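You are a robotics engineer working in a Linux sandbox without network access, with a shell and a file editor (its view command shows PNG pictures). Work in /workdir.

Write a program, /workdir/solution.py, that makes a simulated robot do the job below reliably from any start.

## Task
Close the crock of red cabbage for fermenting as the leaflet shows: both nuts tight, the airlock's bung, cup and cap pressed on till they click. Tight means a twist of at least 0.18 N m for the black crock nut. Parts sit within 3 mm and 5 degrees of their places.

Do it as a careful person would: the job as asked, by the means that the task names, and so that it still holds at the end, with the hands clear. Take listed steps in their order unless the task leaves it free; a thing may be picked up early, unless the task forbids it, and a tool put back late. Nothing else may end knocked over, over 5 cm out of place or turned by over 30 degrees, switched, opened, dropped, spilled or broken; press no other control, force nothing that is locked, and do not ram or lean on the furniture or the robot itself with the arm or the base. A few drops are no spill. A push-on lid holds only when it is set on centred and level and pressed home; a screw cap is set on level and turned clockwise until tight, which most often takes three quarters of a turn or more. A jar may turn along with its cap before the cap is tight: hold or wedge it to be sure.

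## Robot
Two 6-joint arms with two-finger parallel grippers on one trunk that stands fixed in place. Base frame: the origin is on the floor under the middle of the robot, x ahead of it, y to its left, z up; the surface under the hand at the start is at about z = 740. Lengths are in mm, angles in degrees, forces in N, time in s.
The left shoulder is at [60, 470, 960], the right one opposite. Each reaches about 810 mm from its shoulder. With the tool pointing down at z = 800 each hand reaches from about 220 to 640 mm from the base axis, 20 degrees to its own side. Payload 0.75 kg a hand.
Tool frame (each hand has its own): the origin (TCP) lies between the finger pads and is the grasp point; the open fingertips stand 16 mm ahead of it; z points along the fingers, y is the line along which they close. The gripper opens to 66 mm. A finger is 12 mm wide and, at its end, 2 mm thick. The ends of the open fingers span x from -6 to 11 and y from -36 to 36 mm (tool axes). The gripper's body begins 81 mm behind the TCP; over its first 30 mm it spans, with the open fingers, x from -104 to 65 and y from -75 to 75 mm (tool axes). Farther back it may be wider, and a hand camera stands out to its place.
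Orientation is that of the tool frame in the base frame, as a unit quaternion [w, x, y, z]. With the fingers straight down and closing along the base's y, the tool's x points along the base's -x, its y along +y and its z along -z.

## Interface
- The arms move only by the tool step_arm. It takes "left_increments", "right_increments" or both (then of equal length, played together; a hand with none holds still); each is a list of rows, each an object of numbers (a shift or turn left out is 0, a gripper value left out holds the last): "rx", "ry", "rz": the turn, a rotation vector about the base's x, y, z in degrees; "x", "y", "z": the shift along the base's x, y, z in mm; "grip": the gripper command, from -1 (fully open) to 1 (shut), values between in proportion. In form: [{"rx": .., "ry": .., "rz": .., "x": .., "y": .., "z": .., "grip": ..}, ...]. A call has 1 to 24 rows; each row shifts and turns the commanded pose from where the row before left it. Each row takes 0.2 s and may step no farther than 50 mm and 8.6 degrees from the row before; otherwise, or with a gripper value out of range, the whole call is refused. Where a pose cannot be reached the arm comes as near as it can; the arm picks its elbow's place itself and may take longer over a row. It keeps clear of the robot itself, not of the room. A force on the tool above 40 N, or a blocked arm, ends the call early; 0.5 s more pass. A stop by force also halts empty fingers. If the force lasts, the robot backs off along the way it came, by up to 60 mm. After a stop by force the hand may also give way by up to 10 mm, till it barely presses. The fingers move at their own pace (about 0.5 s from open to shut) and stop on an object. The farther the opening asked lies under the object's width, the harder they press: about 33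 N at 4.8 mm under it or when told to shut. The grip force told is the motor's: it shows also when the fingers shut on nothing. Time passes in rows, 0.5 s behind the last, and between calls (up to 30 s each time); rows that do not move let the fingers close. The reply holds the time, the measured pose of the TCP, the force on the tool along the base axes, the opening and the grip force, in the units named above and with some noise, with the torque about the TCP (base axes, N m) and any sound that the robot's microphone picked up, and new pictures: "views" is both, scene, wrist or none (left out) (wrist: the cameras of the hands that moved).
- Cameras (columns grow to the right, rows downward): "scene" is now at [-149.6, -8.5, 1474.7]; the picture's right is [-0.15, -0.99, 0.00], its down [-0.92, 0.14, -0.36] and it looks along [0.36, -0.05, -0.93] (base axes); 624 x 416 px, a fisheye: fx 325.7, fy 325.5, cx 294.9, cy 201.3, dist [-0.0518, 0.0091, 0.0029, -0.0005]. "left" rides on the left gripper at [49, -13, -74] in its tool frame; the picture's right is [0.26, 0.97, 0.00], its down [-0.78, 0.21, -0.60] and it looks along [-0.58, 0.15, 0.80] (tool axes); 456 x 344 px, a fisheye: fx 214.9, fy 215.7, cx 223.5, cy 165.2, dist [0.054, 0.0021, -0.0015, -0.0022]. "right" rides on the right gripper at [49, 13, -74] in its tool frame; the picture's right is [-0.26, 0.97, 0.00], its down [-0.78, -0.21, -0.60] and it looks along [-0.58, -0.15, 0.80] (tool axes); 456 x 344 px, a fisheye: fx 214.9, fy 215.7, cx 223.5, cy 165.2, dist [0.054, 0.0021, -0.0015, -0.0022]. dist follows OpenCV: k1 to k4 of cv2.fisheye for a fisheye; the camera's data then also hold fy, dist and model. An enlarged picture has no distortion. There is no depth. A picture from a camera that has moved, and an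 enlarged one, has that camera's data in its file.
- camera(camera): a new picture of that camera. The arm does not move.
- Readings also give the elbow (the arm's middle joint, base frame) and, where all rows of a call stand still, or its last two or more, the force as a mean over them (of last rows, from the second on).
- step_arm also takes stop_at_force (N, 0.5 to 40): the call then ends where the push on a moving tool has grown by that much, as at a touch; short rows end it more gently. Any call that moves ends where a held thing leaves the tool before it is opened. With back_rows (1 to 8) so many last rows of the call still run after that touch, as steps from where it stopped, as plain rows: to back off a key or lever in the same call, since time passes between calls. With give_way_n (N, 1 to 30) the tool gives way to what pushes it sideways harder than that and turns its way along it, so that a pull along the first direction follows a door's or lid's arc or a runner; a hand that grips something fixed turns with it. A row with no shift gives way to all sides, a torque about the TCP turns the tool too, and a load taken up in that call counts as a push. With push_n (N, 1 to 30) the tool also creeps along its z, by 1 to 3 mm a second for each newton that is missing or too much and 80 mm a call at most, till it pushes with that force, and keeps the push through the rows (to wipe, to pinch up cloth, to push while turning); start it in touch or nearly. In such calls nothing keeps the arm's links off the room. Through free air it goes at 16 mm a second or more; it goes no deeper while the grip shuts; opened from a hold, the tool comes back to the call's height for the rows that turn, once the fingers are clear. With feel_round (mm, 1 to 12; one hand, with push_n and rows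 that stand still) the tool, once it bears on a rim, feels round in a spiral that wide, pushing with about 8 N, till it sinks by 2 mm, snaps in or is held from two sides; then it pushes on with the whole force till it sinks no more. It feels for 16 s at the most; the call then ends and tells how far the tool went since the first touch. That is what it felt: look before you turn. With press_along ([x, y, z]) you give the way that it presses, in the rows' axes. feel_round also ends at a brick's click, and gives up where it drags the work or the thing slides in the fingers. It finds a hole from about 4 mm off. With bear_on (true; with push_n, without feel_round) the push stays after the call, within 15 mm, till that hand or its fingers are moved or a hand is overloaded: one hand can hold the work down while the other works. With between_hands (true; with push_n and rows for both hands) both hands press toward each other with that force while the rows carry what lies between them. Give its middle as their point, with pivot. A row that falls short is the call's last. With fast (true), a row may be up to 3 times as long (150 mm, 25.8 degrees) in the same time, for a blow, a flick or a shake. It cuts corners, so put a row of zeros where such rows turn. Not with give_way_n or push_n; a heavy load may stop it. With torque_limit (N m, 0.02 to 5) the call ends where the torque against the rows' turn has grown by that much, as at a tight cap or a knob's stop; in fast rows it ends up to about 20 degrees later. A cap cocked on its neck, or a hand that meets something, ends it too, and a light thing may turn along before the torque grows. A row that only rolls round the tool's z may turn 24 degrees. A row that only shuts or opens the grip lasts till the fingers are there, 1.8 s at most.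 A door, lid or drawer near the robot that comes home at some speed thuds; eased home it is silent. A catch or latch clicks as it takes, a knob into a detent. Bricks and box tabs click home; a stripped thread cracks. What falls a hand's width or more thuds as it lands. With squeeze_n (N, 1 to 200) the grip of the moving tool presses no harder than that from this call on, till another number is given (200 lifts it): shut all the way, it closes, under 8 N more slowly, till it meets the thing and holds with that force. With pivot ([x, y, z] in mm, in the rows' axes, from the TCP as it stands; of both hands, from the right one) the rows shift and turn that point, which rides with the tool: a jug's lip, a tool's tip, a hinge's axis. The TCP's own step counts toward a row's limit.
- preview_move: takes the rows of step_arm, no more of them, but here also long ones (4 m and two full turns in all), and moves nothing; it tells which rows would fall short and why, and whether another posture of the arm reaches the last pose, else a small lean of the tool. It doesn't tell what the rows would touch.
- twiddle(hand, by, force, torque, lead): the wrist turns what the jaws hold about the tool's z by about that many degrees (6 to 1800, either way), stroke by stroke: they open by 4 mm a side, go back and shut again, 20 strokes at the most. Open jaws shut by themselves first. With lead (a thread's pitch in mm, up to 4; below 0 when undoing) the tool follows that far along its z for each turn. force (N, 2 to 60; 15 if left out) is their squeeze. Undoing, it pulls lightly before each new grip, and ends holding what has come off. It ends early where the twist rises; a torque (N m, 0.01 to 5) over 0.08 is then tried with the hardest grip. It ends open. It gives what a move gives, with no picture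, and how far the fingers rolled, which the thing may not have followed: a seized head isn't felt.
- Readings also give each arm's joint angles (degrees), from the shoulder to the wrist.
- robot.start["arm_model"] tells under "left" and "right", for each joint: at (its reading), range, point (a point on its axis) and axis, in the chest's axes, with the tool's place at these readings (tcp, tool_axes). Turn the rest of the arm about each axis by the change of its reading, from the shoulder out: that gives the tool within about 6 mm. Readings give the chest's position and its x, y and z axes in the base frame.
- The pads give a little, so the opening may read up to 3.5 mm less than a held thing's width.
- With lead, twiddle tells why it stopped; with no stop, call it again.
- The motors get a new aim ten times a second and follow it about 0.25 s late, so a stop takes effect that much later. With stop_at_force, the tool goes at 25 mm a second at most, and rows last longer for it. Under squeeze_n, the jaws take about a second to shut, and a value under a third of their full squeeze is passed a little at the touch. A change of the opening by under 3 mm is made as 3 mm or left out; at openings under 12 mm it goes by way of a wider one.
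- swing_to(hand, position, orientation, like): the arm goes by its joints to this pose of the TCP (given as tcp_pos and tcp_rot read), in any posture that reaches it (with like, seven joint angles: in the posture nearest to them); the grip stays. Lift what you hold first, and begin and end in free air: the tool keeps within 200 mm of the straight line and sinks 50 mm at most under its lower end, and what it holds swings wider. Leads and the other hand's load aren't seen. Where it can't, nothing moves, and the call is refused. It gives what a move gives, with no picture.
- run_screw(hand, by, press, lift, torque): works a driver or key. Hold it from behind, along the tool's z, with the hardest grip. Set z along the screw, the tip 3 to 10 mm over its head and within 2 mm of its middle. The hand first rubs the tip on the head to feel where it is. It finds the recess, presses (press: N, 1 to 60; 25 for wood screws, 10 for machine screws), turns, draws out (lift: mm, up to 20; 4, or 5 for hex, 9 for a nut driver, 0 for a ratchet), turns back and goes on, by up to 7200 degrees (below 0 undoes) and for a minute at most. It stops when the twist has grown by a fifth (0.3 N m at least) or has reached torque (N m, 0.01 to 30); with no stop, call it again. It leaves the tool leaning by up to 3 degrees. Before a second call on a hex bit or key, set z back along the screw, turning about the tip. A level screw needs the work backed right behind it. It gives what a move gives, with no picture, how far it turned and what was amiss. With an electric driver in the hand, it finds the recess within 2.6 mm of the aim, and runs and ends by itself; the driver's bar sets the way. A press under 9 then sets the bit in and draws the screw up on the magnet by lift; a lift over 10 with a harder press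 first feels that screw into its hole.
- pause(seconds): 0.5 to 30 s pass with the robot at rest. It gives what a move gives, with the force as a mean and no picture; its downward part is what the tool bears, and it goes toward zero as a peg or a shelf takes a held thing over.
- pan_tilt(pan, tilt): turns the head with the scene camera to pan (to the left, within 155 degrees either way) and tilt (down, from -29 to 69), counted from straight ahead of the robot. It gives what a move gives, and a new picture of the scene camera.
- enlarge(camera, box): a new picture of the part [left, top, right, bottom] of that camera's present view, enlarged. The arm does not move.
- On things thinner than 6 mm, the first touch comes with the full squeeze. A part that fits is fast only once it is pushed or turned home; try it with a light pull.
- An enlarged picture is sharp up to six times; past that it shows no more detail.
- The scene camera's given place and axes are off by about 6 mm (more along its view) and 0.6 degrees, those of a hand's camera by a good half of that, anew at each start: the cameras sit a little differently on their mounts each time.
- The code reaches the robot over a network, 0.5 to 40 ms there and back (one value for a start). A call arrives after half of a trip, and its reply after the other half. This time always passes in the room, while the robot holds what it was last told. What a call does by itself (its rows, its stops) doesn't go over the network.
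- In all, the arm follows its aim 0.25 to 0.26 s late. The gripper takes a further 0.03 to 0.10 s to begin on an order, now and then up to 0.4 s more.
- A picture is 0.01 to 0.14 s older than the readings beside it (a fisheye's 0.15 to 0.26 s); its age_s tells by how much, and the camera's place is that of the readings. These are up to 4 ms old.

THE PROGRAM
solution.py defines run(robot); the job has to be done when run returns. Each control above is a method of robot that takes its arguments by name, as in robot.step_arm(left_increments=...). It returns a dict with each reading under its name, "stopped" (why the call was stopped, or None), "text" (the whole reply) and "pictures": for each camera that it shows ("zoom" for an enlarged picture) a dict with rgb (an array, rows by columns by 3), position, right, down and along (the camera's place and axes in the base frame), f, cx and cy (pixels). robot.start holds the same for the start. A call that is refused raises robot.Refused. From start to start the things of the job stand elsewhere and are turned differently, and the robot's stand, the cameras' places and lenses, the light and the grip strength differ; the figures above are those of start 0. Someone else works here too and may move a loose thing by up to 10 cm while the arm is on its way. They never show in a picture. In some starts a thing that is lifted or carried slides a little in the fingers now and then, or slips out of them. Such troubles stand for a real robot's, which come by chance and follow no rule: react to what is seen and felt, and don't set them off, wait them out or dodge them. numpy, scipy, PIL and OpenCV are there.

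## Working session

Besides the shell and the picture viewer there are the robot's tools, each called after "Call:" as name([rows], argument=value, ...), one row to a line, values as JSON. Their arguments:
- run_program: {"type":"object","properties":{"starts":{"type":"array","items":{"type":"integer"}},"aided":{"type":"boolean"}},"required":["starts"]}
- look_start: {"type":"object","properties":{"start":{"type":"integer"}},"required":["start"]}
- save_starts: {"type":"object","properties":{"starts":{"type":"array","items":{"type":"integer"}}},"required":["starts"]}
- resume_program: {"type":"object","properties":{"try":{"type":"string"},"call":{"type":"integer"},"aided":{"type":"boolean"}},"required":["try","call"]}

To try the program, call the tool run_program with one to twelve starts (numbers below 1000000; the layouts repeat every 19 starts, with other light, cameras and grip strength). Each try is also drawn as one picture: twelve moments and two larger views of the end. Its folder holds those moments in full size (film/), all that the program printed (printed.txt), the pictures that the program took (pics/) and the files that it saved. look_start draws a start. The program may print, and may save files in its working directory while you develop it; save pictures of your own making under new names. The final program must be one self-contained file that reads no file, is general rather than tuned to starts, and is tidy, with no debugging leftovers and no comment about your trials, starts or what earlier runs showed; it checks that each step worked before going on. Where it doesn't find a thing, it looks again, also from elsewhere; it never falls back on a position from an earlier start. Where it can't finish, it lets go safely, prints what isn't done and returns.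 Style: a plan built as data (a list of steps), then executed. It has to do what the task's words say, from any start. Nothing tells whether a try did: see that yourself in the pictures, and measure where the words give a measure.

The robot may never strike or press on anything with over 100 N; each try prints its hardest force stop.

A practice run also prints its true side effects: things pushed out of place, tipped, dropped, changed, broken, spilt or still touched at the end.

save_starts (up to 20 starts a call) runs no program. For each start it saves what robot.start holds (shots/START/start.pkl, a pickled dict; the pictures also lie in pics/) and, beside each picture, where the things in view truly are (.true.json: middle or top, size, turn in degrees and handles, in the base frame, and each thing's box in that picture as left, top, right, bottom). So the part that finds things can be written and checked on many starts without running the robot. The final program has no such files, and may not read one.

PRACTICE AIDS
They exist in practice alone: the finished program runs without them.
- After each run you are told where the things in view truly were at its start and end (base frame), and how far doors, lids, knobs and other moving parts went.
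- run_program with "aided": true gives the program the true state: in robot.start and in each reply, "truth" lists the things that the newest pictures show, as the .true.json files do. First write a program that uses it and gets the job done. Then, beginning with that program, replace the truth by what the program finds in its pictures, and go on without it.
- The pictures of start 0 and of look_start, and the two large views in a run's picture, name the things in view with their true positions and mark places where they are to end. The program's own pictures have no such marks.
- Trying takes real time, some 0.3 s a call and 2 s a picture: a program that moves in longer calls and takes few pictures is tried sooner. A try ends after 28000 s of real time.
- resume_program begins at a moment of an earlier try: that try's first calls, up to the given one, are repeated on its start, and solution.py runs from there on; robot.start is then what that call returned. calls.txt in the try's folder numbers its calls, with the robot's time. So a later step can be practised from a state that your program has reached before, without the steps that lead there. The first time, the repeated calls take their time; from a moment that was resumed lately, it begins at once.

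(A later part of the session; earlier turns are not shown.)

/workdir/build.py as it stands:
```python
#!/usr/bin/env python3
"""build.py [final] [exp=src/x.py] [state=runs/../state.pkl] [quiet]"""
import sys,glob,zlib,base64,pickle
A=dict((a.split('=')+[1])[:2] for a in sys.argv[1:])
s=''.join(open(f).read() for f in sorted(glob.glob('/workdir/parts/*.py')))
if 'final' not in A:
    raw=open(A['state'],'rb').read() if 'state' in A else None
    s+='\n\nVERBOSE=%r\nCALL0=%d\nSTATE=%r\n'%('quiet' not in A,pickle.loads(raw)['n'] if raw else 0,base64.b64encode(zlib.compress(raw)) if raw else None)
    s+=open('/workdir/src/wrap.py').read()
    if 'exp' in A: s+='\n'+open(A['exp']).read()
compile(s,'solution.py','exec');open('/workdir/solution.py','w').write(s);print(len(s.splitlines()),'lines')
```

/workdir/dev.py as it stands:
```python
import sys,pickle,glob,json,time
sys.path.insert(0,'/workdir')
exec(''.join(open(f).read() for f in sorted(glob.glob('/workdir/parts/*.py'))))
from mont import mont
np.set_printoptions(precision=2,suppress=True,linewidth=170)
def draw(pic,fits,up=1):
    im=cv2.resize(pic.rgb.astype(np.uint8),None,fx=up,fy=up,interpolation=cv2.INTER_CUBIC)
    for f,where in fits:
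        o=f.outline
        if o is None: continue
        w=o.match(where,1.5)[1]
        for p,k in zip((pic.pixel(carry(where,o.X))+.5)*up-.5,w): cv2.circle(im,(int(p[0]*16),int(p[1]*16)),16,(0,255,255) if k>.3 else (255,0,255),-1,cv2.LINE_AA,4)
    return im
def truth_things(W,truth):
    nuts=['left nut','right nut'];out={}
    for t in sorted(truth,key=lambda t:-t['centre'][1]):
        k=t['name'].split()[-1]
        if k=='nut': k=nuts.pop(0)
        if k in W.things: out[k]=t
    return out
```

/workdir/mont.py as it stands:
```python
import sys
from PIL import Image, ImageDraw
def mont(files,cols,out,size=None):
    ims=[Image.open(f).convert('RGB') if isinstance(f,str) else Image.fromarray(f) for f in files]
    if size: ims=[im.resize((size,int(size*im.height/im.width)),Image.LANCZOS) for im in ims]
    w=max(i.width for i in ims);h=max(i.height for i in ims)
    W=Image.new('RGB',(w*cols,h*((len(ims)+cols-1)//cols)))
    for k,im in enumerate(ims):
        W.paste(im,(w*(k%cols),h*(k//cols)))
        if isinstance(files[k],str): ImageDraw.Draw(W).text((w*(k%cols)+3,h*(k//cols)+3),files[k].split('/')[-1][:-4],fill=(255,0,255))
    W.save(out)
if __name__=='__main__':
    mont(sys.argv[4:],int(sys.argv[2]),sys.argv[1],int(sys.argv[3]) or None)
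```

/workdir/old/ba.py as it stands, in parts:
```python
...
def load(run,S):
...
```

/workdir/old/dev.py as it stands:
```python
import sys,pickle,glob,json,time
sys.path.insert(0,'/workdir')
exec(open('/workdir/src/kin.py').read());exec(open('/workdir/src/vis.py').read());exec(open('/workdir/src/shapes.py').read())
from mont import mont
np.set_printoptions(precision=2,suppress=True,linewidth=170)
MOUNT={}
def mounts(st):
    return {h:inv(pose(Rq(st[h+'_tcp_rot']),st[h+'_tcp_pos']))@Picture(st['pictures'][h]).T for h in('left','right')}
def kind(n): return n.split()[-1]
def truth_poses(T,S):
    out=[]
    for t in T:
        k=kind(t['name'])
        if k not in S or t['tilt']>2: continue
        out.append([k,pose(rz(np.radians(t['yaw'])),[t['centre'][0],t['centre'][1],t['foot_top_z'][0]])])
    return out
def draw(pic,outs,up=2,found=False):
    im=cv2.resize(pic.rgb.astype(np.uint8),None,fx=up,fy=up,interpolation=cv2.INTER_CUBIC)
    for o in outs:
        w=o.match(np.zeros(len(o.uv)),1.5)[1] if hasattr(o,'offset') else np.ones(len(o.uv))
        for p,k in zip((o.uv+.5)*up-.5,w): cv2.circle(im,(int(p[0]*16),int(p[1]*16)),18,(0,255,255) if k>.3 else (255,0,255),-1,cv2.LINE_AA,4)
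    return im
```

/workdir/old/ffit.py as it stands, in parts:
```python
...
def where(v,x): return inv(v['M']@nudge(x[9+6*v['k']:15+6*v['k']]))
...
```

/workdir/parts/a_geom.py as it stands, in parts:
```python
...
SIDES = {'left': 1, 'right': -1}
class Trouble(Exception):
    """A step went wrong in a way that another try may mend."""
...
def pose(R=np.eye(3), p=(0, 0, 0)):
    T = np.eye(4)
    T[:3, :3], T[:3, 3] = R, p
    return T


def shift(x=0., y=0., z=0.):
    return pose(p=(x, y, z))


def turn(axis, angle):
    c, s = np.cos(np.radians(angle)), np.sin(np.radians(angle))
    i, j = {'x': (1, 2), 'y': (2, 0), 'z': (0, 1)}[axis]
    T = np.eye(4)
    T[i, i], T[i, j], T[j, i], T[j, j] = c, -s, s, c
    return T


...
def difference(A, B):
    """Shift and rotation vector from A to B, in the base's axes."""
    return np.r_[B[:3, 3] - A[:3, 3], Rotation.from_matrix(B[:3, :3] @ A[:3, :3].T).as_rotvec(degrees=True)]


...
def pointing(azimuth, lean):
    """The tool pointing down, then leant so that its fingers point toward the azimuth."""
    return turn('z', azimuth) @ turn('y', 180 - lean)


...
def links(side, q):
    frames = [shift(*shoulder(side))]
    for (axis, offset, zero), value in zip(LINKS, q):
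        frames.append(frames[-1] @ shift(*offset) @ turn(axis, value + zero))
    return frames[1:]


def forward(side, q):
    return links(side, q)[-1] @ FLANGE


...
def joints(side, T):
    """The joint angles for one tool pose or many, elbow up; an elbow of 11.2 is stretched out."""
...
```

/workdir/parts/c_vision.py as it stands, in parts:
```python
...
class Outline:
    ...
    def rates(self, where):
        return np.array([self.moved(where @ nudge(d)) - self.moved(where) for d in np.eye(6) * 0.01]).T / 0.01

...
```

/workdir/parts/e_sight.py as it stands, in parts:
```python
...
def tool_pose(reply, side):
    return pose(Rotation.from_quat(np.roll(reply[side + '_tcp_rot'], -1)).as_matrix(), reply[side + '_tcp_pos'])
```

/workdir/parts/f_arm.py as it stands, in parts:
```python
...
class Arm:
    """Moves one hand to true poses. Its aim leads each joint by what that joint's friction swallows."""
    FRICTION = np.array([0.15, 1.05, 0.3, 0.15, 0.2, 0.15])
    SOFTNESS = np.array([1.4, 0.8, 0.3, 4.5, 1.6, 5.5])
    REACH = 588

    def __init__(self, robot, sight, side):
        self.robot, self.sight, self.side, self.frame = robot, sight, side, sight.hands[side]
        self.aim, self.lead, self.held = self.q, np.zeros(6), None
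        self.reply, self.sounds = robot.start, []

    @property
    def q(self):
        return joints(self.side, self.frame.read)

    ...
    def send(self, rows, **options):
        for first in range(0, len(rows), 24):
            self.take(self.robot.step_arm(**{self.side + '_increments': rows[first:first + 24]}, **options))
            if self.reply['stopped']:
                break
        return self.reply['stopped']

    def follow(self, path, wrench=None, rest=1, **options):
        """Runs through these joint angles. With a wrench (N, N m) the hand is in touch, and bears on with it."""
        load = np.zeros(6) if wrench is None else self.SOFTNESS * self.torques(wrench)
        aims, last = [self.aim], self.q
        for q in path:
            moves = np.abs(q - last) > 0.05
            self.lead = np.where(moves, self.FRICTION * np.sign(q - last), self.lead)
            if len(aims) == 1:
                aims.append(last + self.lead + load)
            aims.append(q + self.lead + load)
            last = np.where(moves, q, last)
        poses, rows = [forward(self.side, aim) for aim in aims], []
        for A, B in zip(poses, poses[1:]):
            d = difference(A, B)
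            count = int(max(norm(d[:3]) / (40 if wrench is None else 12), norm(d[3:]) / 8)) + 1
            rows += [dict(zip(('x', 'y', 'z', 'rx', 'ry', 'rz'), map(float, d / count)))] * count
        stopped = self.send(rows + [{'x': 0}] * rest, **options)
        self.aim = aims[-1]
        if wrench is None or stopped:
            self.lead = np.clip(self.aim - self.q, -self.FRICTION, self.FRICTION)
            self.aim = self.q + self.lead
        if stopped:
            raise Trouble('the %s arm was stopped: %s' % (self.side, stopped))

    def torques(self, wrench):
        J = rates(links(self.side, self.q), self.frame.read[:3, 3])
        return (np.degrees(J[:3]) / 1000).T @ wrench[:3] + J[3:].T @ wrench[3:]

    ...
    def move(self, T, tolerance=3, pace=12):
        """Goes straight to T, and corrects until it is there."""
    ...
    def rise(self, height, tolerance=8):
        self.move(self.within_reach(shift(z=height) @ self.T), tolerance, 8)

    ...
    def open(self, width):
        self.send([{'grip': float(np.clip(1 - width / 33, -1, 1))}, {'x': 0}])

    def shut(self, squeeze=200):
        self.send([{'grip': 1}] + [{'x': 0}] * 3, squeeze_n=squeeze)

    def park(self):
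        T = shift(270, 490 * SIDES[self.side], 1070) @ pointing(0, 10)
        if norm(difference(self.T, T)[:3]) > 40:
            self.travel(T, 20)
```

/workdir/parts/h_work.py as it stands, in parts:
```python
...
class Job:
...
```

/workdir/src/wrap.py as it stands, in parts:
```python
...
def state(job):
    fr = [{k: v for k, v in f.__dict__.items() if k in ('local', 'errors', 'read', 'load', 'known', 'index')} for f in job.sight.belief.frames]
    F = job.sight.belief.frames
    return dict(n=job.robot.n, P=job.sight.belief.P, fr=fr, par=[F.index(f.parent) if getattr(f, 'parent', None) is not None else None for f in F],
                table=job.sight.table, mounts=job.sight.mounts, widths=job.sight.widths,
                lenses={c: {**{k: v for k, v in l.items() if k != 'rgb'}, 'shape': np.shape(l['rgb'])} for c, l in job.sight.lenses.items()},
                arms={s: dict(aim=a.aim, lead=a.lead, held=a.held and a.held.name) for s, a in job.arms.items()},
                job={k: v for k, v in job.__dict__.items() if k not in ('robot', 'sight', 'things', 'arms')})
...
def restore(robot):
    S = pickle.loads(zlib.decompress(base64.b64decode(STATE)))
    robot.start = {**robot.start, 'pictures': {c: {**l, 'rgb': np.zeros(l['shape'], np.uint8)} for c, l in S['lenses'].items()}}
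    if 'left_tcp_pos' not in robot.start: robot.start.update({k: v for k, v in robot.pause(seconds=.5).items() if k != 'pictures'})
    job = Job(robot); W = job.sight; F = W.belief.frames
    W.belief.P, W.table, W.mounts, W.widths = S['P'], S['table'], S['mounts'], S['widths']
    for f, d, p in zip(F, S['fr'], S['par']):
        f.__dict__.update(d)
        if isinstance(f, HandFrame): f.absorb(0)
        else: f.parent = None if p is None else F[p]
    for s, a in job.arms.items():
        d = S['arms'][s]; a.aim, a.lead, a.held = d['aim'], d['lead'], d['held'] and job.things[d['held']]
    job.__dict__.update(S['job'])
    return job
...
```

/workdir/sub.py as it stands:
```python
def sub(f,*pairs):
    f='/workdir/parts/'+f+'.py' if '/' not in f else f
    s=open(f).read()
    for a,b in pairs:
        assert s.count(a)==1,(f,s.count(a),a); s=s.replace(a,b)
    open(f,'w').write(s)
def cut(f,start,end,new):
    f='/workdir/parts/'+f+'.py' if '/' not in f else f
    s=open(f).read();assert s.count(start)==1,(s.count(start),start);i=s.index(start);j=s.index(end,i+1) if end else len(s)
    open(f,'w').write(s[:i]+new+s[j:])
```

```bash
cd /workdir && cat runs/013_start3/printed.txt
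```

```text
go cmd [35. 45. 85.] q [34.3  46.37 84.8 ] read [34.4 46.3 84.9] tau [ 0.15 -1.29  0.04] [0.23, 0.18, 0.03]
j2 +0.4 n4 cmd [35.  45.4 85. ] q [34.49 46.53 84.55] read [34.6 46.5 84.6] tau [-0.01 -1.32  0.82] [-0.21, -0.12, -0.01]
j2 +0.4 n4 cmd [35.  45.8 85. ] q [34.57 46.47 84.85] read [34.6 46.5 84.8] tau [-0.28 -1.08 -0.01] [-0.01, -0.12, 0.03]
j2 +0.4 n4 cmd [35.  46.2 85. ] q [34.62 47.04 84.49] read [34.6 47.1 84.5] tau [ 0.52 -1.24 -0.31] [-0.07, -0.02, -0.02]
j2 +0.4 n4 cmd [35.  46.6 85. ] q [34.53 48.08 84.35] read [34.6 48.  84.4] tau [-0.22 -0.86 -0.57] [-0.04, 0.03, 0.01]
j2 +0.4 n4 cmd [35. 47. 85.] q [34.54 48.74 84.01] read [34.6 48.8 84. ] tau [-0.33 -0.53 -0.48] [0.04, -0.07, 0.05]
j2 +0.4 n4 cmd [35.  47.4 85. ] q [34.59 48.42 84.58] read [34.6 48.5 84.6] tau [-0.06 -0.84  0.08] [-0.07, 0.02, 0.03]
j2 +0.4 n4 cmd [35.  47.8 85. ] q [34.64 48.68 84.52] read [34.6 48.8 84.4] tau [ 0.19 -0.7  -0.17] [-0.11, -0.04, -0.02]
j2 -0.4 n4 cmd [35.  47.4 85. ] q [34.63 48.73 84.48] read [34.6 48.8 84.4] tau [ 0.27 -0.5   0.13] [0.06, -0.05, -0.01]
j2 -0.4 n4 cmd [35. 47. 85.] q [34.71 47.94 85.04] read [34.7 48.  85. ] tau [-0.12 -1.27  0.48] [-0.02, -0.13, 0.06]
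j2 -0.4 n4 cmd [35.  46.6 85. ] q [34.65 48.08 84.45] read [34.7 48.  84.5] tau [ 0.29 -0.95 -0.52] [0.12, 0.09, -0.02]
j2 -0.4 n4 cmd [35.  46.2 85. ] q [34.68 47.23 84.91] read [34.8 47.1 85. ] tau [-0.42 -1.32 -0.01] [0.06, -0.05, -0.04]
j2 -0.4 n4 cmd [35.  45.8 85. ] q [34.88 46.48 85.37] read [34.8 46.6 85.2] tau [-0.09 -1.07  0.06] [0.13, 0.22, 0.02]
j2 -0.4 n4 cmd [35.  45.4 85. ] q [34.8  46.62 84.98] read [34.8 46.6 85. ] tau [ 0.09 -1.7  -0.13] [0.12, 0.15, 0.0]
j2 -0.4 n4 cmd [35. 45. 85.] q [34.8  45.9  84.93] read [34.9 45.8 85. ] tau [-0.22 -0.72  0.97] [-0.14, -0.17, 0.01]
j1 +0.6 n4 cmd [35.6 45.  85. ] q [35.1  45.89 84.68] read [35.2 45.8 84.8] tau [ 0.13 -1.41 -0.08] [-0.03, 0.03, -0.03]
j1 +0.6 n4 cmd [36.2 45.  85. ] q [35.58 46.14 84.58] read [35.6 46.3 84.5] tau [ 0.32 -1.62  0.2 ] [-0.08, -0.03, 0.02]
j1 +0.6 n4 cmd [36.8 45.  85. ] q [36.22 46.26 84.7 ] read [36.3 46.2 84.8] tau [ 0.46 -1.13 -0.03] [0.01, 0.04, -0.03]
j1 +0.6 n4 cmd [37.4 45.  85. ] q [36.59 46.57 84.33] read [36.6 46.6 84.4] tau [ 0.21 -0.76  0.55] [-0.16, -0.21, 0.0]
j1 +0.6 n4 cmd [38. 45. 85.] q [37.35 46.61 84.3 ] read [37.4 46.5 84.4] tau [-0.3  -1.01  1.04] [-0.18, -0.06, -0.01]
j1 +0.6 n4 cmd [38.6 45.  85. ] q [38.33 45.77 84.9 ] read [38.3 45.9 84.9] tau [-0.07 -1.31  0.82] [-0.16, -0.25, 0.0]
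j1 +0.6 n4 cmd [39.2 45.  85. ] q [39.23 45.16 85.48] read [39.3 45.1 85.5] tau [ 0.01 -1.3   0.81] [-0.21, -0.12, -0.02]
j1 -0.6 n4 cmd [38.6 45.  85. ] q [39.27 45.27 85.27] read [39.2 45.4 85.2] tau [-0.13  0.39 -0.55] [0.21, 0.19, -0.02]
j1 -0.6 n4 cmd [38. 45. 85.] q [39.14 45.91 84.94] read [39.2 45.8 85. ] tau [-0.14  1.03 -0.33] [0.12, 0.22, 0.01]
j1 -0.6 n4 cmd [37.4 45.  85. ] q [39.12 45.69 85.1 ] read [39.1 45.7 85.1] tau [ 0.23  2.15 -0.04] [0.06, 0.14, -0.01]
j1 -0.6 n4 cmd [36.8 45.  85. ] q [38.57 46.05 84.67] read [38.6 46.1 84.7] tau [-0.2   2.18 -0.52] [0.17, 0.06, 0.01]
j1 -0.6 n4 cmd [36.2 45.  85. ] q [37.79 46.6  84.39] read [37.8 46.6 84.4] tau [0.04 2.47 0.31] [0.03, -0.05, 0.02]
j1 -0.6 n4 cmd [35.6 45.  85. ] q [37.31 46.04 84.81] read [37.4 45.9 84.9] tau [0.01 1.94 1.28] [-0.15, -0.21, -0.01]
j1 -0.6 n4 cmd [35. 45. 85.] q [36.97 45.82 85.02] read [36.9 45.9 84.9] tau [0.06 2.59 0.79] [0.03, -0.01, -0.02]
j1 -0.6 n4 cmd [34.4 45.  85. ] q [36.45 45.6  85.12] read [36.3 45.9 84.9] tau [-0.22  2.   -0.19] [0.25, 0.18, 0.01]
j1 -0.6 n4 cmd [33.8 45.  85. ] q [35.98 45.34 85.19] read [36.  45.4 85.1] tau [-0.47  2.6   0.63] [0.09, -0.01, -0.04]
j2 +1.0 n12 cmd [33.8 46.  85. ] q [35.66 46.04 85.03] read [35.7 46.  85.1] tau [0.32 1.66 0.47] [-0.11, -0.04, -0.02]
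j2 +1.0 n12 cmd [33.8 47.  85. ] q [35.55 46.43 85.57] read [35.6 46.4 85.6] tau [-0.46  0.46  0.92] [-0.17, -0.19, 0.01]
j2 +1.0 n12 cmd [33.8 48.  85. ] q [35.3  48.5  84.71] read [35.4 48.4 84.8] tau [ 0.14  1.47 -0.67] [0.0, 0.09, -0.01]
j2 -1.0 n12 cmd [33.8 47.  85. ] q [35.35 46.85 85.34] read [35.4 46.8 85.5] tau [-0.09  0.65 -0.38] [0.09, 0.2, 0.01]
j2 -1.0 n12 cmd [33.8 46.  85. ] q [35.41 45.39 85.66] read [35.5 45.4 85.7] tau [-0.2   0.73  1.03] [-0.23, -0.17, 0.0]
j2 -1.0 n12 cmd [33.8 45.  85. ] q [35.26 46.24 84.4 ] read [35.3 46.1 84.5] tau [ 0.03  2.09 -0.11] [0.04, 0.11, -0.01]
j2 +1.0 n1 cmd [33.8 46.  85. ] q [35.12 46.6  84.64] read [35.3 46.4 84.8] tau [-0.    2.   -0.18] [-0.04, -0.08, 0.02]
j2 +1.0 n1 cmd [33.8 47.  85. ] q [35.12 47.52 84.65] read [35.2 47.4 84.8] tau [-0.12  1.75 -0.49] [-0.04, -0.12, 0.03]
j2 +1.0 n1 cmd [33.8 48.  85. ] q [35.18 47.46 85.37] read [35.2 47.6 85.3] tau [-0.51  1.36 -0.2 ] [-0.12, -0.17, 0.03]
j2 -1.0 n1 cmd [33.8 47.  85. ] q [35.08 47.44 85.24] read [35.2 47.3 85.4] tau [-0.32  0.92  1.01] [0.1, 0.02, 0.0]
j2 -1.0 n1 cmd [33.8 46.  85. ] q [35.26 45.77 85.49] read [35.3 45.8 85.5] tau [0.27 0.73 1.06] [-0.15, -0.14, -0.01]
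j2 -1.0 n1 cmd [33.8 45.  85. ] q [35.29 44.92 85.47] read [35.3 44.9 85.6] tau [0.16 1.01 1.13] [-0.07, -0.01, -0.02]
```

```bash
cd /workdir && python3 - <<'EOF'
from dev import *
L=pickle.load(open('runs/009_start0/log.pkl','rb'))
for i,l in enumerate(L):
    if i<24 or 38<i<50 or 75<i<92 or i>106: continue
    o=[]
    for h in SIDES:
        C=pose(l['cmd'][h][1],l['cmd'][h][0]);T=tool_pose(l['r'],h);q=joints(h,T);d=difference(C,T);az=turn('z',-q[0])[:3,:3]
        o.append(f"{q[2]:.0f} {q-joints(h,C)} {az@d[:3]}")
    print(l.get('tag',l['kind'])[:5],*o)
EOF
```

```text
pause 81 [ 0.52  1.13 -0.4  -1.46  0.71  1.23] [ 0.08  0.56 -8.7 ] 89 [-0.19 -0.52  0.53  0.41 -0.26  0.15] [-1.56 -0.04  1.3 ]
pause 81 [ 0.53  1.11 -0.4  -1.46  0.72  1.25] [ 0.02  0.64 -8.6 ] 89 [-0.19 -0.52  0.54  0.41 -0.28  0.15] [-1.56 -0.04  1.2 ]
pause 81 [ 0.53  1.03 -0.33 -1.46  0.74  1.24] [-0.34  0.62 -8.3 ] 89 [-0.19 -0.52  0.54  0.41 -0.28  0.15] [-1.56 -0.04  1.2 ]
still 81 [ 0.53  1.03 -0.35 -1.46  0.76  1.24] [-0.34  0.62 -8.2 ] 89 [-0.2  -0.45  0.44  0.45 -0.14  0.12] [-1.56 -0.04  1.2 ]
still 81 [ 0.53  1.02 -0.36 -1.46  0.78  1.24] [-0.34  0.62 -8.1 ] 89 [-0.2  -0.46  0.47  0.45 -0.16  0.13] [-1.64  0.02  1.1 ]
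still 81 [ 0.53  1.02 -0.38 -1.46  0.79  1.24] [-0.34  0.62 -8.  ] 89 [-0.2  -0.45  0.48  0.45 -0.18  0.13] [-1.64  0.02  1.  ]
still 81 [ 0.53  1.02 -0.39 -1.46  0.81  1.24] [-0.34  0.62 -7.9 ] 89 [-0.2  -0.45  0.48  0.45 -0.18  0.13] [-1.64  0.02  1.  ]
still 81 [ 0.53  1.01 -0.41 -1.46  0.83  1.24] [-0.34  0.62 -7.8 ] 89 [-0.2  -0.45  0.49  0.45 -0.2   0.13] [-1.64  0.02  0.9 ]
still 81 [ 0.51  1.11 -0.55 -1.45  0.88  1.22] [ 0.14  0.48 -7.8 ] 89 [-0.2  -0.45  0.49  0.45 -0.2   0.13] [-1.64  0.02  0.9 ]
still 81 [ 0.5   1.04 -0.44 -1.4   0.73  1.19] [ 0.14  0.48 -7.7 ] 89 [-0.2  -0.44  0.51  0.45 -0.22  0.13] [-1.64  0.02  0.8 ]
still 81 [ 0.5   1.04 -0.45 -1.4   0.74  1.18] [ 0.14  0.48 -7.6 ] 89 [-0.2  -0.44  0.51  0.45 -0.22  0.13] [-1.64  0.02  0.8 ]
still 81 [ 0.5   1.03 -0.47 -1.4   0.76  1.18] [ 0.14  0.48 -7.5 ] 89 [-0.2  -0.44  0.52  0.45 -0.23  0.13] [-1.64  0.02  0.7 ]
still 81 [ 0.5   1.03 -0.48 -1.4   0.78  1.18] [ 0.14  0.48 -7.4 ] 89 [-0.2  -0.44  0.52  0.45 -0.23 -0.02] [-1.64  0.02  0.7 ]
still 81 [ 0.5   1.03 -0.5  -1.4   0.8   1.18] [ 0.14  0.48 -7.3 ] 89 [-0.2  -0.44  0.52  0.45 -0.23 -0.02] [-1.64  0.02  0.7 ]
still 81 [ 0.51  1.01 -0.52 -1.41  0.84  1.19] [ 0.08  0.56 -7.  ] 89 [-0.19 -0.45  0.54  0.45 -0.24 -0.01] [-1.72  0.08  0.7 ]
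still 81 [ 0.55  0.83 -0.38 -1.52  0.72  1.32] [-0.2  0.6 -6.1] 89 [-0.16 -0.34  0.45  0.38 -0.12  0.04] [-1.72  0.08  0.3 ]
still 81 [ 0.55  0.82 -0.39 -1.52  0.74  1.32] [-0.2  0.6 -6. ] 89 [-0.16 -0.33  0.46  0.38 -0.13  0.04] [-1.72  0.08  0.2 ]
down 81 [ 0.53  0.73 -0.43 -1.47  0.76  1.29] [-0.2  0.6 -4.9] 89 [-0.16 -0.38  0.34  0.38  0.04  0.04] [-1.72  0.08  1.2 ]
down 81 [ 0.53  0.7  -0.56 -1.47  0.92  1.29] [-0.2  0.6 -4. ] 89 [-0.2  -0.5   0.37  0.45 -0.03 -0.02] [-1.64  0.02  1.9 ]
down 81 [ 0.52  0.7  -0.78 -1.47  1.14  1.27] [ 0.   0.5 -2.9] 89 [-0.19 -0.46  0.16  0.45  0.15 -0.01] [-1.22  0.07  2.7 ]
down 81 [ 0.5   0.66 -0.75 -1.42  1.04  1.24] [ 0.14  0.48 -2.6 ] 89 [-0.17 -0.53  0.17  0.41  0.11  0.01] [-1.08  0.09  3.2 ]
down 81 [ 0.52  0.71 -0.79 -1.44  1.03  1.27] [ 0.38  0.66 -2.8 ] 89 [-0.17 -0.56  0.11  0.41  0.19  0.01] [-1.08  0.09  3.7 ]
down 82 [ 0.49  0.67 -0.78 -1.42  1.06  1.24] [ 0.2  0.4 -2.5] 89 [-0.16 -0.59  0.01  0.41  0.32  0.02] [-1.02  0.17  4.4 ]
down 82 [ 0.55  0.59 -0.69 -1.45  1.05  1.32] [-0.16  0.88 -2.4 ] 89 [-0.15 -0.64  0.01  0.37  0.26  0.05] [-0.8   0.12  4.8 ]
down 82 [ 0.5   0.52 -0.59 -1.43  1.01  1.27] [-0.5  0.5 -2.4] 89 [-0.18 -0.64  0.    0.41  0.37  0.  ] [-1.14  0.01  4.8 ]
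down 82 [ 0.53  0.46 -0.65 -1.54  0.99  1.33] [-0.22  0.46 -1.4 ] 89 [-0.19 -0.74  0.    0.44  0.22 -0.02] [-0.58  0.07  5.6 ]
down 82 [ 0.56  0.41 -0.51 -1.56  0.91  1.38] [-0.54  0.72 -1.7 ] 90 [-0.2  -0.86  0.32  0.45  0.03 -0.03] [-1.42 -0.03  4.9 ]
down 82 [ 0.54  0.38 -0.63 -1.52  0.93  1.39] [-0.12  0.66 -0.7 ] 90 [-0.19 -0.89  0.21  0.45  0.17 -0.02] [-1.36  0.05  5.7 ]
down 83 [ 0.52  0.41 -0.65 -1.51  0.92  1.37] [ 0.   0.5 -0.8] 90 [-0.15 -0.88  0.09  0.41  0.17  0.03] [-0.74  0.2   6.2 ]
down 83 [ 0.52  0.37 -0.75 -1.47  0.96  1.35] [0.3 0.6 0.2] 90 [-0.15 -0.95  0.37  0.41 -0.05  0.02] [-1.38  0.19  5.3 ]
down 83 [ 0.51  0.25 -0.61 -1.47  0.94  1.35] [-0.28  0.54  0.4 ] 90 [-0.19 -0.92  0.27  0.45  0.13 -0.03] [-1.5   0.04  5.6 ]
down 83 [ 0.51  0.26 -0.83 -1.47  1.14  1.34] [0.  0.5 1.4] 90 [-0.18 -0.83  0.11  0.45  0.2  -0.02] [-0.94  0.1   5.7 ]
down 83 [ 0.5   0.24 -0.68 -1.47  1.01  1.34] [-0.22  0.46  0.8 ] 90 [-0.15 -0.92  0.13  0.41  0.16  0.02] [-0.88  0.18  6.3 ]
down 83 [ 0.49  0.19 -0.76 -1.47  1.14  1.34] [-0.3  0.4  1.6] 90 [-0.15 -0.88  0.12  0.41  0.14  0.02] [-0.74  0.2   6.1 ]
down 83 [ 0.52  0.14 -0.79 -1.57  1.09  1.41] [-0.02  0.36  2.4 ] 90 [-0.16 -0.81  0.05  0.41  0.14  0.01] [-0.38  0.17  5.9 ]
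down 84 [ 0.53  0.08 -0.58 -1.58  0.94  1.43] [-0.44  0.42  1.8 ] 91 [-0.17 -0.92  0.29  0.41  0.    0.  ] [-1.08  0.09  5.5 ]
down 83 [ 0.52  0.07 -0.74 -1.58  1.11  1.43] [-0.3  0.4  2.7] 91 [-0.17 -0.99  0.25  0.41  0.11 -0.  ] [-1.22  0.07  6.2 ]
down 84 [ 0.49  0.03 -0.79 -1.5   1.08  1.25] [-0.02  0.36  3.4 ] 91 [-0.18 -0.95  0.2   0.37  0.02 -0.  ] [-0.62 -0.14  6.2 ]
down 84 [ 0.51 -0.02 -0.78 -1.47  1.02  1.26] [0.16 0.62 3.9 ] 91 [-0.16 -0.91  0.16  0.41  0.13  0.  ] [-0.8   0.12  6.1 ]
down 84 [ 0.48 -0.07 -0.67 -1.5   1.05  1.25] [-0.46  0.28  3.5 ] 91 [-0.15 -1.    0.27  0.41  0.1   0.01] [-1.24  0.21  6.2 ]
down 84 [ 0.46 -0.14 -0.7  -1.45  1.05  1.22] [-0.32  0.26  4.4 ] 91 [-0.12 -0.93  0.29  0.41  0.02  0.04] [-1.05  0.45  5.6 ]
downh 86 [ 0.5  -0.52 -0.74 -1.58  1.2   1.42] [-0.44  0.42  7.9 ] 93 [-0.16 -0.85  0.22  0.42  0.01 -0.02] [-0.52  0.15  5.4 ]
downh 86 [ 0.51 -0.45 -0.71 -1.59  1.11  1.44] [-0.22  0.46  7.2 ] 93 [-0.14 -0.95  0.25  0.42  0.08 -0.01] [-0.81  0.26  6.  ]
downh 86 [ 0.5  -0.39 -0.75 -1.59  1.08  1.44] [0.06 0.42 6.9 ] 93 [-0.13 -0.92  0.45  0.46 -0.04 -0.  ] [-1.49  0.54  4.8 ]
downh 87 [ 0.51 -0.51 -0.37 -1.61  0.82  1.46] [-0.86  0.48  5.9 ] 93 [-0.13 -1.    0.42  0.46  0.06 -0.01] [-1.63  0.52  5.5 ]
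downh 87 [ 0.52 -0.57 -0.39 -1.61  0.91  1.47] [-1.   0.5  6.5] 93 [-0.15 -0.96  0.35  0.46  0.1  -0.03] [-1.39  0.33  5.6 ]
downh 87 [ 0.49 -0.58 -0.49 -1.6   1.02  1.45] [-0.88  0.34  7.1 ] 94 [-0.1  -0.87  0.34  0.34  0.06  0.06] [-1.25  0.35  5.  ]
downh 87 [ 0.5  -0.6  -0.57 -1.61  1.11  1.46] [-0.8  0.4  7.6] 94 [-0.11 -0.89  0.28  0.35  0.14  0.05] [-1.17  0.29  5.4 ]
downh 87 [ 0.51 -0.55 -0.51 -1.62  1.    1.48] [-0.72  0.46  6.9 ] 94 [-0.1  -0.94  0.47  0.39  0.09  0.04] [-2.05  0.47  4.8 ]
downh 87 [ 0.51 -0.58 -0.57 -1.62  1.1   1.48] [-0.72  0.46  7.5 ] 94 [-0.09 -1.03  0.5   0.35  0.06  0.07] [-1.97  0.41  5.4 ]
downh 87 [ 0.54 -0.55 -0.55 -1.64  1.04  1.52] [-0.62  0.66  7.1 ] 94 [-0.07 -1.05  0.47  0.3  -0.    0.11] [-1.55  0.46  5.7 ]
downh 87 [ 0.53 -0.55 -0.5  -1.64  1.    1.52] [-0.7  0.6  6.9] 94 [-0.1  -0.96  0.39  0.35  0.09  0.05] [-1.53  0.32  5.4 ]
downh 88 [ 0.51 -0.56 -0.49 -1.64  0.99  1.5 ] [-0.72  0.46  6.9 ] 94 [-0.1  -0.93  0.34  0.31  0.    0.08] [-0.95  0.24  5.4 ]
downh 88 [ 0.51 -0.62 -0.5  -1.64  1.06  1.51] [-0.86  0.48  7.4 ] 94 [-0.12 -0.95  0.51  0.35 -0.04  0.04] [-1.73  0.22  4.7 ]
downh 88 [ 0.5  -0.63 -0.43 -1.59  0.9   1.48] [-0.64  0.52  7.3 ] 94 [-0.12 -1.    0.46  0.35  0.07  0.04] [-1.73  0.22  5.4 ]
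downh 88 [ 0.51 -0.61 -0.44 -1.6   0.89  1.5 ] [-0.56  0.58  7.2 ] 94 [-0.1  -0.96  0.35  0.35  0.14  0.05] [-1.39  0.34  5.6 ]
```

```bash
cd /workdir && python3 - <<'EOF'
from sub import *
cut('f_arm',"    def follow(self, path","    def torques(self","""    def aim_at(self, aims, stride=40, rest=1, **options):
        \"\"\"Leads the command through these joint angles.\"\"\"
        poses, rows = [forward(self.side, aim) for aim in [self.aim, *aims]], []
        for A, B in zip(poses, poses[1:]):
            d = difference(A, B)
            count = int(max(norm(d[:3]) / stride, norm(d[3:]) / 8)) + 1
            rows += [dict(zip(('x', 'y', 'z', 'rx', 'ry', 'rz'), map(float, d / count)))] * count
        stopped = self.send(rows + [{'x': 0}] * rest, **options)
        self.aim = aims[-1]
        if stopped:
            self.aim = self.q
            raise Trouble('the %s arm was stopped: %s' % (self.side, stopped))

    def follow(self, path, rest=1):
        \"\"\"Runs through these joint angles in free air.\"\"\"
        aims, last = [], self.q
        lead = np.clip(self.aim - last, -self.FRICTION, self.FRICTION)
        for q in path:
            moves = np.abs(q - last) > self.SCATTER
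            lead = np.where(moves, self.FRICTION * np.sign(q - last), lead)
            aims += [q + lead] if aims else [last + lead, q + lead]
            last = np.where(moves, q, last)
        self.aim_at(aims, rest=rest)
        self.aim = self.q + np.clip(self.aim - self.q, -self.FRICTION, self.FRICTION)

""")
sub('f_arm',("    SOFTNESS = np.array([1.4, 0.8, 0.3, 4.5, 1.6, 5.5])\n","    SCATTER = np.array([0.04, 0.3, 0.5, 0.15, 0.3, 0.15])\n    SOFTNESS = np.array([0.72, 0.72, 0.72, 5.7, 5.7, 5.7])\n"),
("self.aim, self.lead, self.held = self.q, np.zeros(6), None","self.aim, self.held = self.q, None"),
("np.array([0.15, 1.05, 0.3, 0.15, 0.2, 0.15])","np.array([0.12, 1.05, 0.3, 0.12, 0.12, 0.12])"))
sub('/workdir/src/wrap.py',("dict(aim=a.aim, lead=a.lead, held","dict(aim=a.aim, held"),("a.aim, a.lead, a.held = d['aim'], d['lead'], d","a.aim, a.held = d['aim'], d"))
EOF
cat > src/x2.py <<'EOF'
def experiment(robot):
    job=Job(robot);arm=job.arms['left'];arm.park();job.arms['right'].park();arm.shut()
    for T in (shift(400,190,790)@pointing(-40,0),shift(625,250,790)@pointing(-22,20)):
        arm.move(shift(z=150)@T);arm.move(T)
        for i in range(16):
            arm.aim_at([joints('left',shift(z=-4)@forward('left',arm.aim))])
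            print(arm.frame.read[:3,3],arm.reply['left_force'],arm.aim-arm.q)
            if forward('left',arm.aim)[2,3]<arm.frame.read[2,3]-16: break
        arm.aim_at([arm.q]);q0=arm.q;T0=arm.frame.read;az=turn('z',q0[0])[:3,:3]
        for F in ((0,0,0),(0,0,-10),(0,0,-20),(0,0,-30),(0,0,-20),(4,0,-20),(-4,0,-20),(0,4,-20),(0,-4,-20),(0,0,-20),(0,0,0)):
            W=np.r_[az@F,0,0,0];arm.aim_at([q0+arm.SOFTNESS*arm.torques(W)],12,3)
            Fr=np.array(arm.reply['left_force']);d=difference(T0,arm.frame.read)
            print(F,'d',az.T@d[:3],az.T@d[3:],'F',az.T@Fr,'M',az.T@arm.reply['left_ft_torque'],'lead',arm.aim-arm.q,'tau',arm.torques(np.r_[-Fr,0,0,0]))
        arm.rise(150)
EOF
python3 build.py exp=src/x2.py
```

```text
1378 lines
```

Call:
run_program(starts=[3], aided=true)

```text
start 3: the program ran to its end; ended at 41 s after 24 calls; force stops 1, the hardest at 49 N; side effects: none; picture: runs/014_start3/film.png
truly, at the start (base frame, mm): red cabbage crock middle [475.0, 70.0, 806.0], turned -90.0 degrees; cabbage press middle [298.0, 314.0, 761.0], turned -91.0 degrees; crock weight middle [321.0, 197.0, 752.0], turned -70.0 degrees; crock gasket middle [502.0, 302.0, 744.0], turned 51.0 degrees; crock lid middle [513.0, -156.0, 754.0], turned 2.0 degrees; airlock float middle [362.0, -68.0, 759.0], turned 119.0 degrees; black crock nut middle [286.0, 86.0, 749.0], turned -68.0 degrees; black crock nut middle [357.0, 27.0, 749.0], turned -15.0 degrees; airlock bung middle [345.0, 99.0, 752.0], turned -121.0 degrees; airlock cup middle [282.0, -151.0, 760.0], turned 141.0 degrees; airlock cap middle [316.0, -211.0, 750.0], turned -20.0 degrees; airlock holder middle [297.0, -58.0, 750.0], turned -82.0 degrees; fermenting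 crock leaflet middle [677.0, 80.0, 943.0], turned -90.0 degrees
truly, at the end (base frame, mm): red cabbage crock middle [475.0, 70.0, 806.0], turned -90.0 degrees; cabbage press middle [298.0, 314.0, 761.0], turned -91.0 degrees; crock weight middle [321.0, 197.0, 752.0], turned -70.0 degrees; crock gasket middle [441.0, 269.0, 744.0], turned 51.0 degrees; crock lid middle [513.0, -156.0, 754.0], turned 2.0 degrees; airlock float middle [362.0, -68.0, 759.0], turned 119.0 degrees; black crock nut middle [286.0, 86.0, 749.0], turned -68.0 degrees; black crock nut middle [357.0, 27.0, 749.0], turned -15.0 degrees; airlock bung middle [345.0, 99.0, 752.0], turned -121.0 degrees; airlock cup middle [282.0, -151.0, 760.0], turned 141.0 degrees; airlock cap middle [316.0, -211.0, 750.0], turned -20.0 degrees; airlock holder middle [297.0, -58.0, 750.0], turned -82.0 degrees; fermenting crock leaflet middle [677.0, 80.0, 943.0], turned -90.0 degrees
[400.3 190.2 787.1] [-4.7, 4.4, 3.2] [-0.12  1.05 -0.03 -0.11 -0.5  -0.12]
[401.3 189.4 783.2] [-0.8, 1.6, 3.2] [-0.14  1.02  0.06 -0.07 -0.3  -0.17]
[401.5 189.1 779.1] [-1.3, 2.0, 3.1] [-0.11  1.02  0.03 -0.12 -0.17 -0.1 ]
[401.4 189.2 775.1] [-3.1, 2.4, 3.4] [-0.13  1.    0.08 -0.07 -0.3  -0.26]
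[402.3 188.5 772.3] [0.3, -0.9, 3.6] [-0.15  1.12  0.14 -0.03 -0.23 -0.2 ]
[402.  188.7 769.2] [0.6, -0.7, 3.2] [-0.14  1.3   0.02 -0.03 -0.29 -0.19]
[401.3 189.  764. ] [-0.5, 0.3, 3.5] [-0.08  1.19 -0.07 -0.13 -0.23 -0.18]
[402.  188.4 762.5] [0.0, 0.4, 3.5] [-0.11  1.46  0.03 -0.03 -0.46 -0.27]
[402.9 187.  761.2] [-4.1, 2.3, 8.3] [-0.06  1.9  -0.16  0.01 -0.09 -0.39]
[402.3 186.6 755.7] [-0.8, 1.3, 8.9] [ 0.06  1.68 -0.11 -0.09 -0.07 -0.67]
[402.4 186.5 755.7] [-9.3, 8.3, 15.2] [ 0.06  2.2  -0.12 -0.09 -0.58 -0.67]
(0, 0, 0) d [-0.28  0.03  0.1 ] [0.22 0.07 0.  ] F [ 0.52 -0.48 -2.3 ] M [-0.   -0.12  0.02] lead [ 0.09  0.02 -0.01 -0.31 -0.09  0.31] tau [ 0.21 -0.91 -0.28  0.07  0.1   0.  ]
(0, 0, -10) d [-1.11  0.25  0.1 ] [-0.04  0.11 -0.15] F [11.53 -0.46 21.7 ] M [-0.08  0.26  0.07] lead [-0.05  3.31  1.36  0.05  0.08 -0.23] tau [ 0.2  11.98  9.42  0.08  2.34  0.  ]
   [24 step_arm] stops so far: 1, the hardest at 49 N | stopped in row 4 (left hand): the force on the tool passed its limit at 49 N (the readings are from after the stop); the commanded pose is now the measured one
Traceback (most recent call last):
  File "solution.py", line 1361, in run
    try: (experiment if 'experiment' in globals() else _run)(spy)
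         ~~~~~~~~~~~~~~~~~~~~~~~~~~~~~~~~~~~~~~~~~~~~~~~~~~~^^^^^
  File "solution.py", line 1375, in experiment
    W=np.r_[az@F,0,0,0];arm.aim_at([q0+arm.SOFTNESS*arm.torques(W)],12,3)
                        ~~~~~~~~~~^^^^^^^^^^^^^^^^^^^^^^^^^^^^^^^^^^^^^^^
  File "solution.py", line 915, in aim_at
    raise Trouble('the %s arm was stopped: %s' % (self.side, stopped))
<run_path>.Trouble: the left arm was stopped: stopped in row 4 (left hand): the force on the tool passed its limit at 49 N (the readings are from after the stop); the commanded pose is now the measured one
```

```bash
cd /workdir && cat runs/014_start3/printed.txt
```

```text
[400.3 190.2 787.1] [-4.7, 4.4, 3.2] [-0.12  1.05 -0.03 -0.11 -0.5  -0.12]
[401.3 189.4 783.2] [-0.8, 1.6, 3.2] [-0.14  1.02  0.06 -0.07 -0.3  -0.17]
[401.5 189.1 779.1] [-1.3, 2.0, 3.1] [-0.11  1.02  0.03 -0.12 -0.17 -0.1 ]
[401.4 189.2 775.1] [-3.1, 2.4, 3.4] [-0.13  1.    0.08 -0.07 -0.3  -0.26]
[402.3 188.5 772.3] [0.3, -0.9, 3.6] [-0.15  1.12  0.14 -0.03 -0.23 -0.2 ]
[402.  188.7 769.2] [0.6, -0.7, 3.2] [-0.14  1.3   0.02 -0.03 -0.29 -0.19]
[401.3 189.  764. ] [-0.5, 0.3, 3.5] [-0.08  1.19 -0.07 -0.13 -0.23 -0.18]
[402.  188.4 762.5] [0.0, 0.4, 3.5] [-0.11  1.46  0.03 -0.03 -0.46 -0.27]
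[402.9 187.  761.2] [-4.1, 2.3, 8.3] [-0.06  1.9  -0.16  0.01 -0.09 -0.39]
[402.3 186.6 755.7] [-0.8, 1.3, 8.9] [ 0.06  1.68 -0.11 -0.09 -0.07 -0.67]
[402.4 186.5 755.7] [-9.3, 8.3, 15.2] [ 0.06  2.2  -0.12 -0.09 -0.58 -0.67]
(0, 0, 0) d [-0.28  0.03  0.1 ] [0.22 0.07 0.  ] F [ 0.52 -0.48 -2.3 ] M [-0.   -0.12  0.02] lead [ 0.09  0.02 -0.01 -0.31 -0.09  0.31] tau [ 0.21 -0.91 -0.28  0.07  0.1   0.  ]
(0, 0, -10) d [-1.11  0.25  0.1 ] [-0.04  0.11 -0.15] F [11.53 -0.46 21.7 ] M [-0.08  0.26  0.07] lead [-0.05  3.31  1.36  0.05  0.08 -0.23] tau [ 0.2  11.98  9.42  0.08  2.34  0.  ]
   [24 step_arm] stops so far: 1, the hardest at 49 N | stopped in row 4 (left hand): the force on the tool passed its limit at 49 N (the readings are from after the stop); the commanded pose is now the measured one
Traceback (most recent call last):
  File "solution.py", line 1361, in run
    try: (experiment if 'experiment' in globals() else _run)(spy)
         ~~~~~~~~~~~~~~~~~~~~~~~~~~~~~~~~~~~~~~~~~~~~~~~~~~~^^^^^
  File "solution.py", line 1375, in experiment
    W=np.r_[az@F,0,0,0];arm.aim_at([q0+arm.SOFTNESS*arm.torques(W)],12,3)
                        ~~~~~~~~~~^^^^^^^^^^^^^^^^^^^^^^^^^^^^^^^^^^^^^^^
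  File "solution.py", line 915, in aim_at
    raise Trouble('the %s arm was stopped: %s' % (self.side, stopped))
<run_path>.Trouble: the left arm was stopped: stopped in row 4 (left hand): the force on the tool passed its limit at 49 N (the readings are from after the stop); the commanded pose is now the measured one
```

```bash
cd /workdir && cat > src/x2.py <<'EOF'
def experiment(robot):
    job=Job(robot);arm=job.arms['right'];arm.park();job.arms['left'].park();arm.shut()
    for T in (shift(465,-190,800)@pointing(35,0),shift(530,-112,800)@pointing(37,30)):
        arm.move(shift(z=150)@T);arm.move(T)
        for i in range(16):
            arm.aim_at([joints('right',shift(z=-4)@forward('right',arm.aim))])
            if forward('right',arm.aim)[2,3]<arm.frame.read[2,3]-13: break
        q0=arm.q;T0=arm.frame.read;az=turn('z',q0[0])[:3,:3];print('q0',q0,T0[:3,3])
        def show(tag):
            Fr=np.array(arm.reply['right_force']);d=difference(T0,arm.frame.read);F=links('right',arm.q);J=rates(F,F[3][:3,3])
            print(tag,'d',az.T@d[:3],az.T@d[3:],'F',az.T@Fr,'M',az.T@arm.reply['right_ft_torque'],'lead',arm.aim-arm.q,'tauW',-((np.degrees(J[:3])/1000).T@Fr)[:3],'tauT',arm.torques(np.r_[-Fr,0,0,0])[:3])
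        for d in ((0,1,0,0,0),(0,1.5,0,0,0),(0,2,0,0,0),(0,2.5,0,0,0),(0,2.5,.5,0,0),(0,2.5,1,0,0),(0,2,1,0,0),(0,2,.5,0,0),(0,2,.5,0,1),(0,2,.5,0,-1),(0,2,.5,0,0),(.4,2,.5,0,0),(-.4,2,.5,0,0),(0,2,.5,1,0),(0,2,.5,-1,0),(0,1,0,0,0),(0,0,0,0,0)):
            arm.aim_at([q0+np.r_[d,0]],3,3);show(d)
        for n in (8,15,25):
            arm.send([{'x':0}]*12,push_n=n,press_along=[0,0,-1]);show('push %d'%n)
        arm.aim=arm.q;arm.rise(150)
EOF
python3 build.py exp=src/x2.py
```

```text
1380 lines
```

Call:
run_program(starts=[3], aided=true)

```text
start 3: the program ran to its end; ended at 142 s after 79 calls; force stops 0; side effects: none; picture: runs/015_start3/film.png
truly, at the start (base frame, mm): red cabbage crock middle [475.0, 70.0, 806.0], turned -90.0 degrees; cabbage press middle [298.0, 314.0, 761.0], turned -91.0 degrees; crock weight middle [321.0, 197.0, 752.0], turned -70.0 degrees; crock gasket middle [502.0, 302.0, 744.0], turned 51.0 degrees; crock lid middle [513.0, -156.0, 754.0], turned 2.0 degrees; airlock float middle [362.0, -68.0, 759.0], turned 119.0 degrees; black crock nut middle [286.0, 86.0, 749.0], turned -68.0 degrees; black crock nut middle [357.0, 27.0, 749.0], turned -15.0 degrees; airlock bung middle [345.0, 99.0, 752.0], turned -121.0 degrees; airlock cup middle [282.0, -151.0, 760.0], turned 141.0 degrees; airlock cap middle [316.0, -211.0, 750.0], turned -20.0 degrees; airlock holder middle [297.0, -58.0, 750.0], turned -82.0 degrees; fermenting crock leaflet middle [677.0, 80.0, 943.0], turned -90.0 degrees
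truly, at the end (base frame, mm): red cabbage crock middle [475.0, 70.0, 806.0], turned -90.0 degrees; cabbage press middle [298.0, 314.0, 761.0], turned -91.0 degrees; crock weight middle [321.0, 197.0, 752.0], turned -70.0 degrees; crock gasket middle [502.0, 302.0, 744.0], turned 51.0 degrees; crock lid middle [510.0, -159.0, 754.0], turned 4.0 degrees; airlock float middle [362.0, -68.0, 759.0], turned 119.0 degrees; black crock nut middle [286.0, 86.0, 749.0], turned -68.0 degrees; black crock nut middle [357.0, 27.0, 749.0], turned -15.0 degrees; airlock bung middle [345.0, 99.0, 752.0], turned -121.0 degrees; airlock cup middle [282.0, -151.0, 760.0], turned 141.0 degrees; airlock cap middle [316.0, -211.0, 750.0], turned -20.0 degrees; fermenting crock leaflet middle [677.0, 80.0, 943.0], turned -90.0 degrees; airlock holder middle [297.0, -58.0, 750.0], turned -82.0 degrees; light switch rocker middle [784.0, -150.0, 1193.0], turned to 7.0 degrees (shut -7.0, open 7.0)
truly, parts that move: light switch rocker turns from -7 (shut) to 7 (open) degrees: 7 at the start, 7 to 7 on the way, 7 at the end
.32 6.73 5.22]
(0, 2, 0.5, 0, 0) d [0.87 0.47 0.  ] [-0.16 -0.45 -0.  ] F [ 1.6  -0.22  9.2 ] M [ 0.06  0.16 -0.02] lead [-0.11  1.97  0.36  0.59  0.61 -0.58] tauW [0.11 4.55 2.44] tauT [0.13 5.76 3.66]
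(0, 2, 0.5, 0, 1) d [ 0.55  0.71 -0.1 ] [-0.04 -0.22 -0.12] F [ 1.18 -0.28  8.6 ] M [-0.05 -0.31 -0.01] lead [-0.12  1.96  0.47  0.48  1.28 -0.65] tauW [0.14 4.25 2.23] tauT [0.16 5.32 3.3 ]
(0, 2, 0.5, 0, -1) d [ 2.38  1.45 -0.2 ] [-0.04 -1.02  0.22] F [ 1.19 -0.92  8.6 ] M [ 0.05  0.18 -0.02] lead [-0.14  1.85  0.31  0.06  0.36  0.03] tauW [0.45 4.25 2.22] tauT [0.54 5.34 3.32]
(0, 2, 0.5, 0, 0) d [ 2.32  1.37 -0.2 ] [-0.04 -1.02  0.22] F [4.82 0.2  7.2 ] M [ 0.01 -0.27 -0.01] lead [-0.13  1.86  0.29  0.04  1.37  0.05] tauW [-0.09  3.65  2.59] tauT [-0.12  5.22  4.16]
(0.4, 2, 0.5, 0, 0) d [ 2.32  1.37 -0.1 ] [-0.21 -1.08  0.29] F [-0.35 -2.26  8.  ] M [-0.06 -0.32  0.01] lead [ 0.23  1.89  0.24  0.45  1.45 -0.23] tauW [1.1  3.91 1.79] tauT [1.34 4.68 2.56]
(-0.4, 2, 0.5, 0, 0) d [ 2.18  1.35 -0.2 ] [-0.13 -0.95  0.16] F [0.61 0.79 8.1 ] M [ 0.03 -0.38  0.01] lead [-0.57  1.87  0.31  0.44  1.28 -0.37] tauW [-0.39  3.99  2.  ] tauT [-0.47  4.93  2.94]
(0, 2, 0.5, 1, 0) d [ 1.74  1.44 -0.1 ] [ 0.62 -0.54 -0.66] F [-4.17 -0.82  7.7 ] M [-0.04 -0.35  0.02] lead [-0.09  1.85  0.56  0.58  0.62 -0.57] tauW [0.4  3.68 1.01] tauT [0.49 3.75 1.08]
(0, 2, 0.5, -1, 0) d [ 1.64  1.64 -0.1 ] [-0.66 -0.48  0.88] F [-1.97  0.89  8.7 ] M [ 0.01 -0.04 -0.02] lead [-0.24  1.85  0.57 -0.26  0.56  0.18] tauW [-0.44  4.22  1.66] tauT [-0.53  4.77  2.21]
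(0, 1, 0, 0, 0) d [ 1.52  1.48 -0.1 ] [-0.16 -0.45 -0.  ] F [-0.79 -0.53  4.1 ] M [ 0.04 -0.18 -0.02] lead [-0.23  0.86  0.07  0.75  0.5  -0.83] tauW [0.26 1.99 0.81] tauT [0.31 2.28 1.09]
(0, 0, 0, 0, 0) d [ 1.08  1.57 -0.2 ] [-0.11 -0.31 -0.03] F [ 4.94  1.49 -1.9 ] M [-0.03 -0.08  0.05] lead [-0.23 -0.12  0.06  0.66  0.36 -0.79] tauW [-0.72 -0.81  0.49] tauT [-0.89 -0.15  1.15]
push 8 d [ 7.28  1.58 -0.4 ] [-0.09 -2.35  0.06] F [-9.82  0.37 11.1 ] M [-0.01  0.23 -0.02] lead [-0.2  -0.62  0.17  0.68  2.81 -0.74] tauW [-0.2   5.18  0.71] tauT [-0.22  4.72  0.25]
push 15 d [10.53  1.86 -0.4 ] [-0.13 -3.22  0.02] F [-12.11  -0.64  17.4 ] M [0.03 0.25 0.  ] lead [-0.26 -0.94  0.42  1.08  3.73 -1.19] tauW [0.29 8.2  1.72] tauT [0.38 8.09 1.62]
push 25 d [20.13  2.03 -0.7 ] [ 0.05 -5.59  0.07] F [-19.6   -0.04  29.5 ] M [ 0.05  0.29 -0.04] lead [-0.2  -2.    1.45  0.66  6.13 -0.81] tauW [-0.01 13.91  3.1 ] tauT [ 0.02 14.18  3.36]
```

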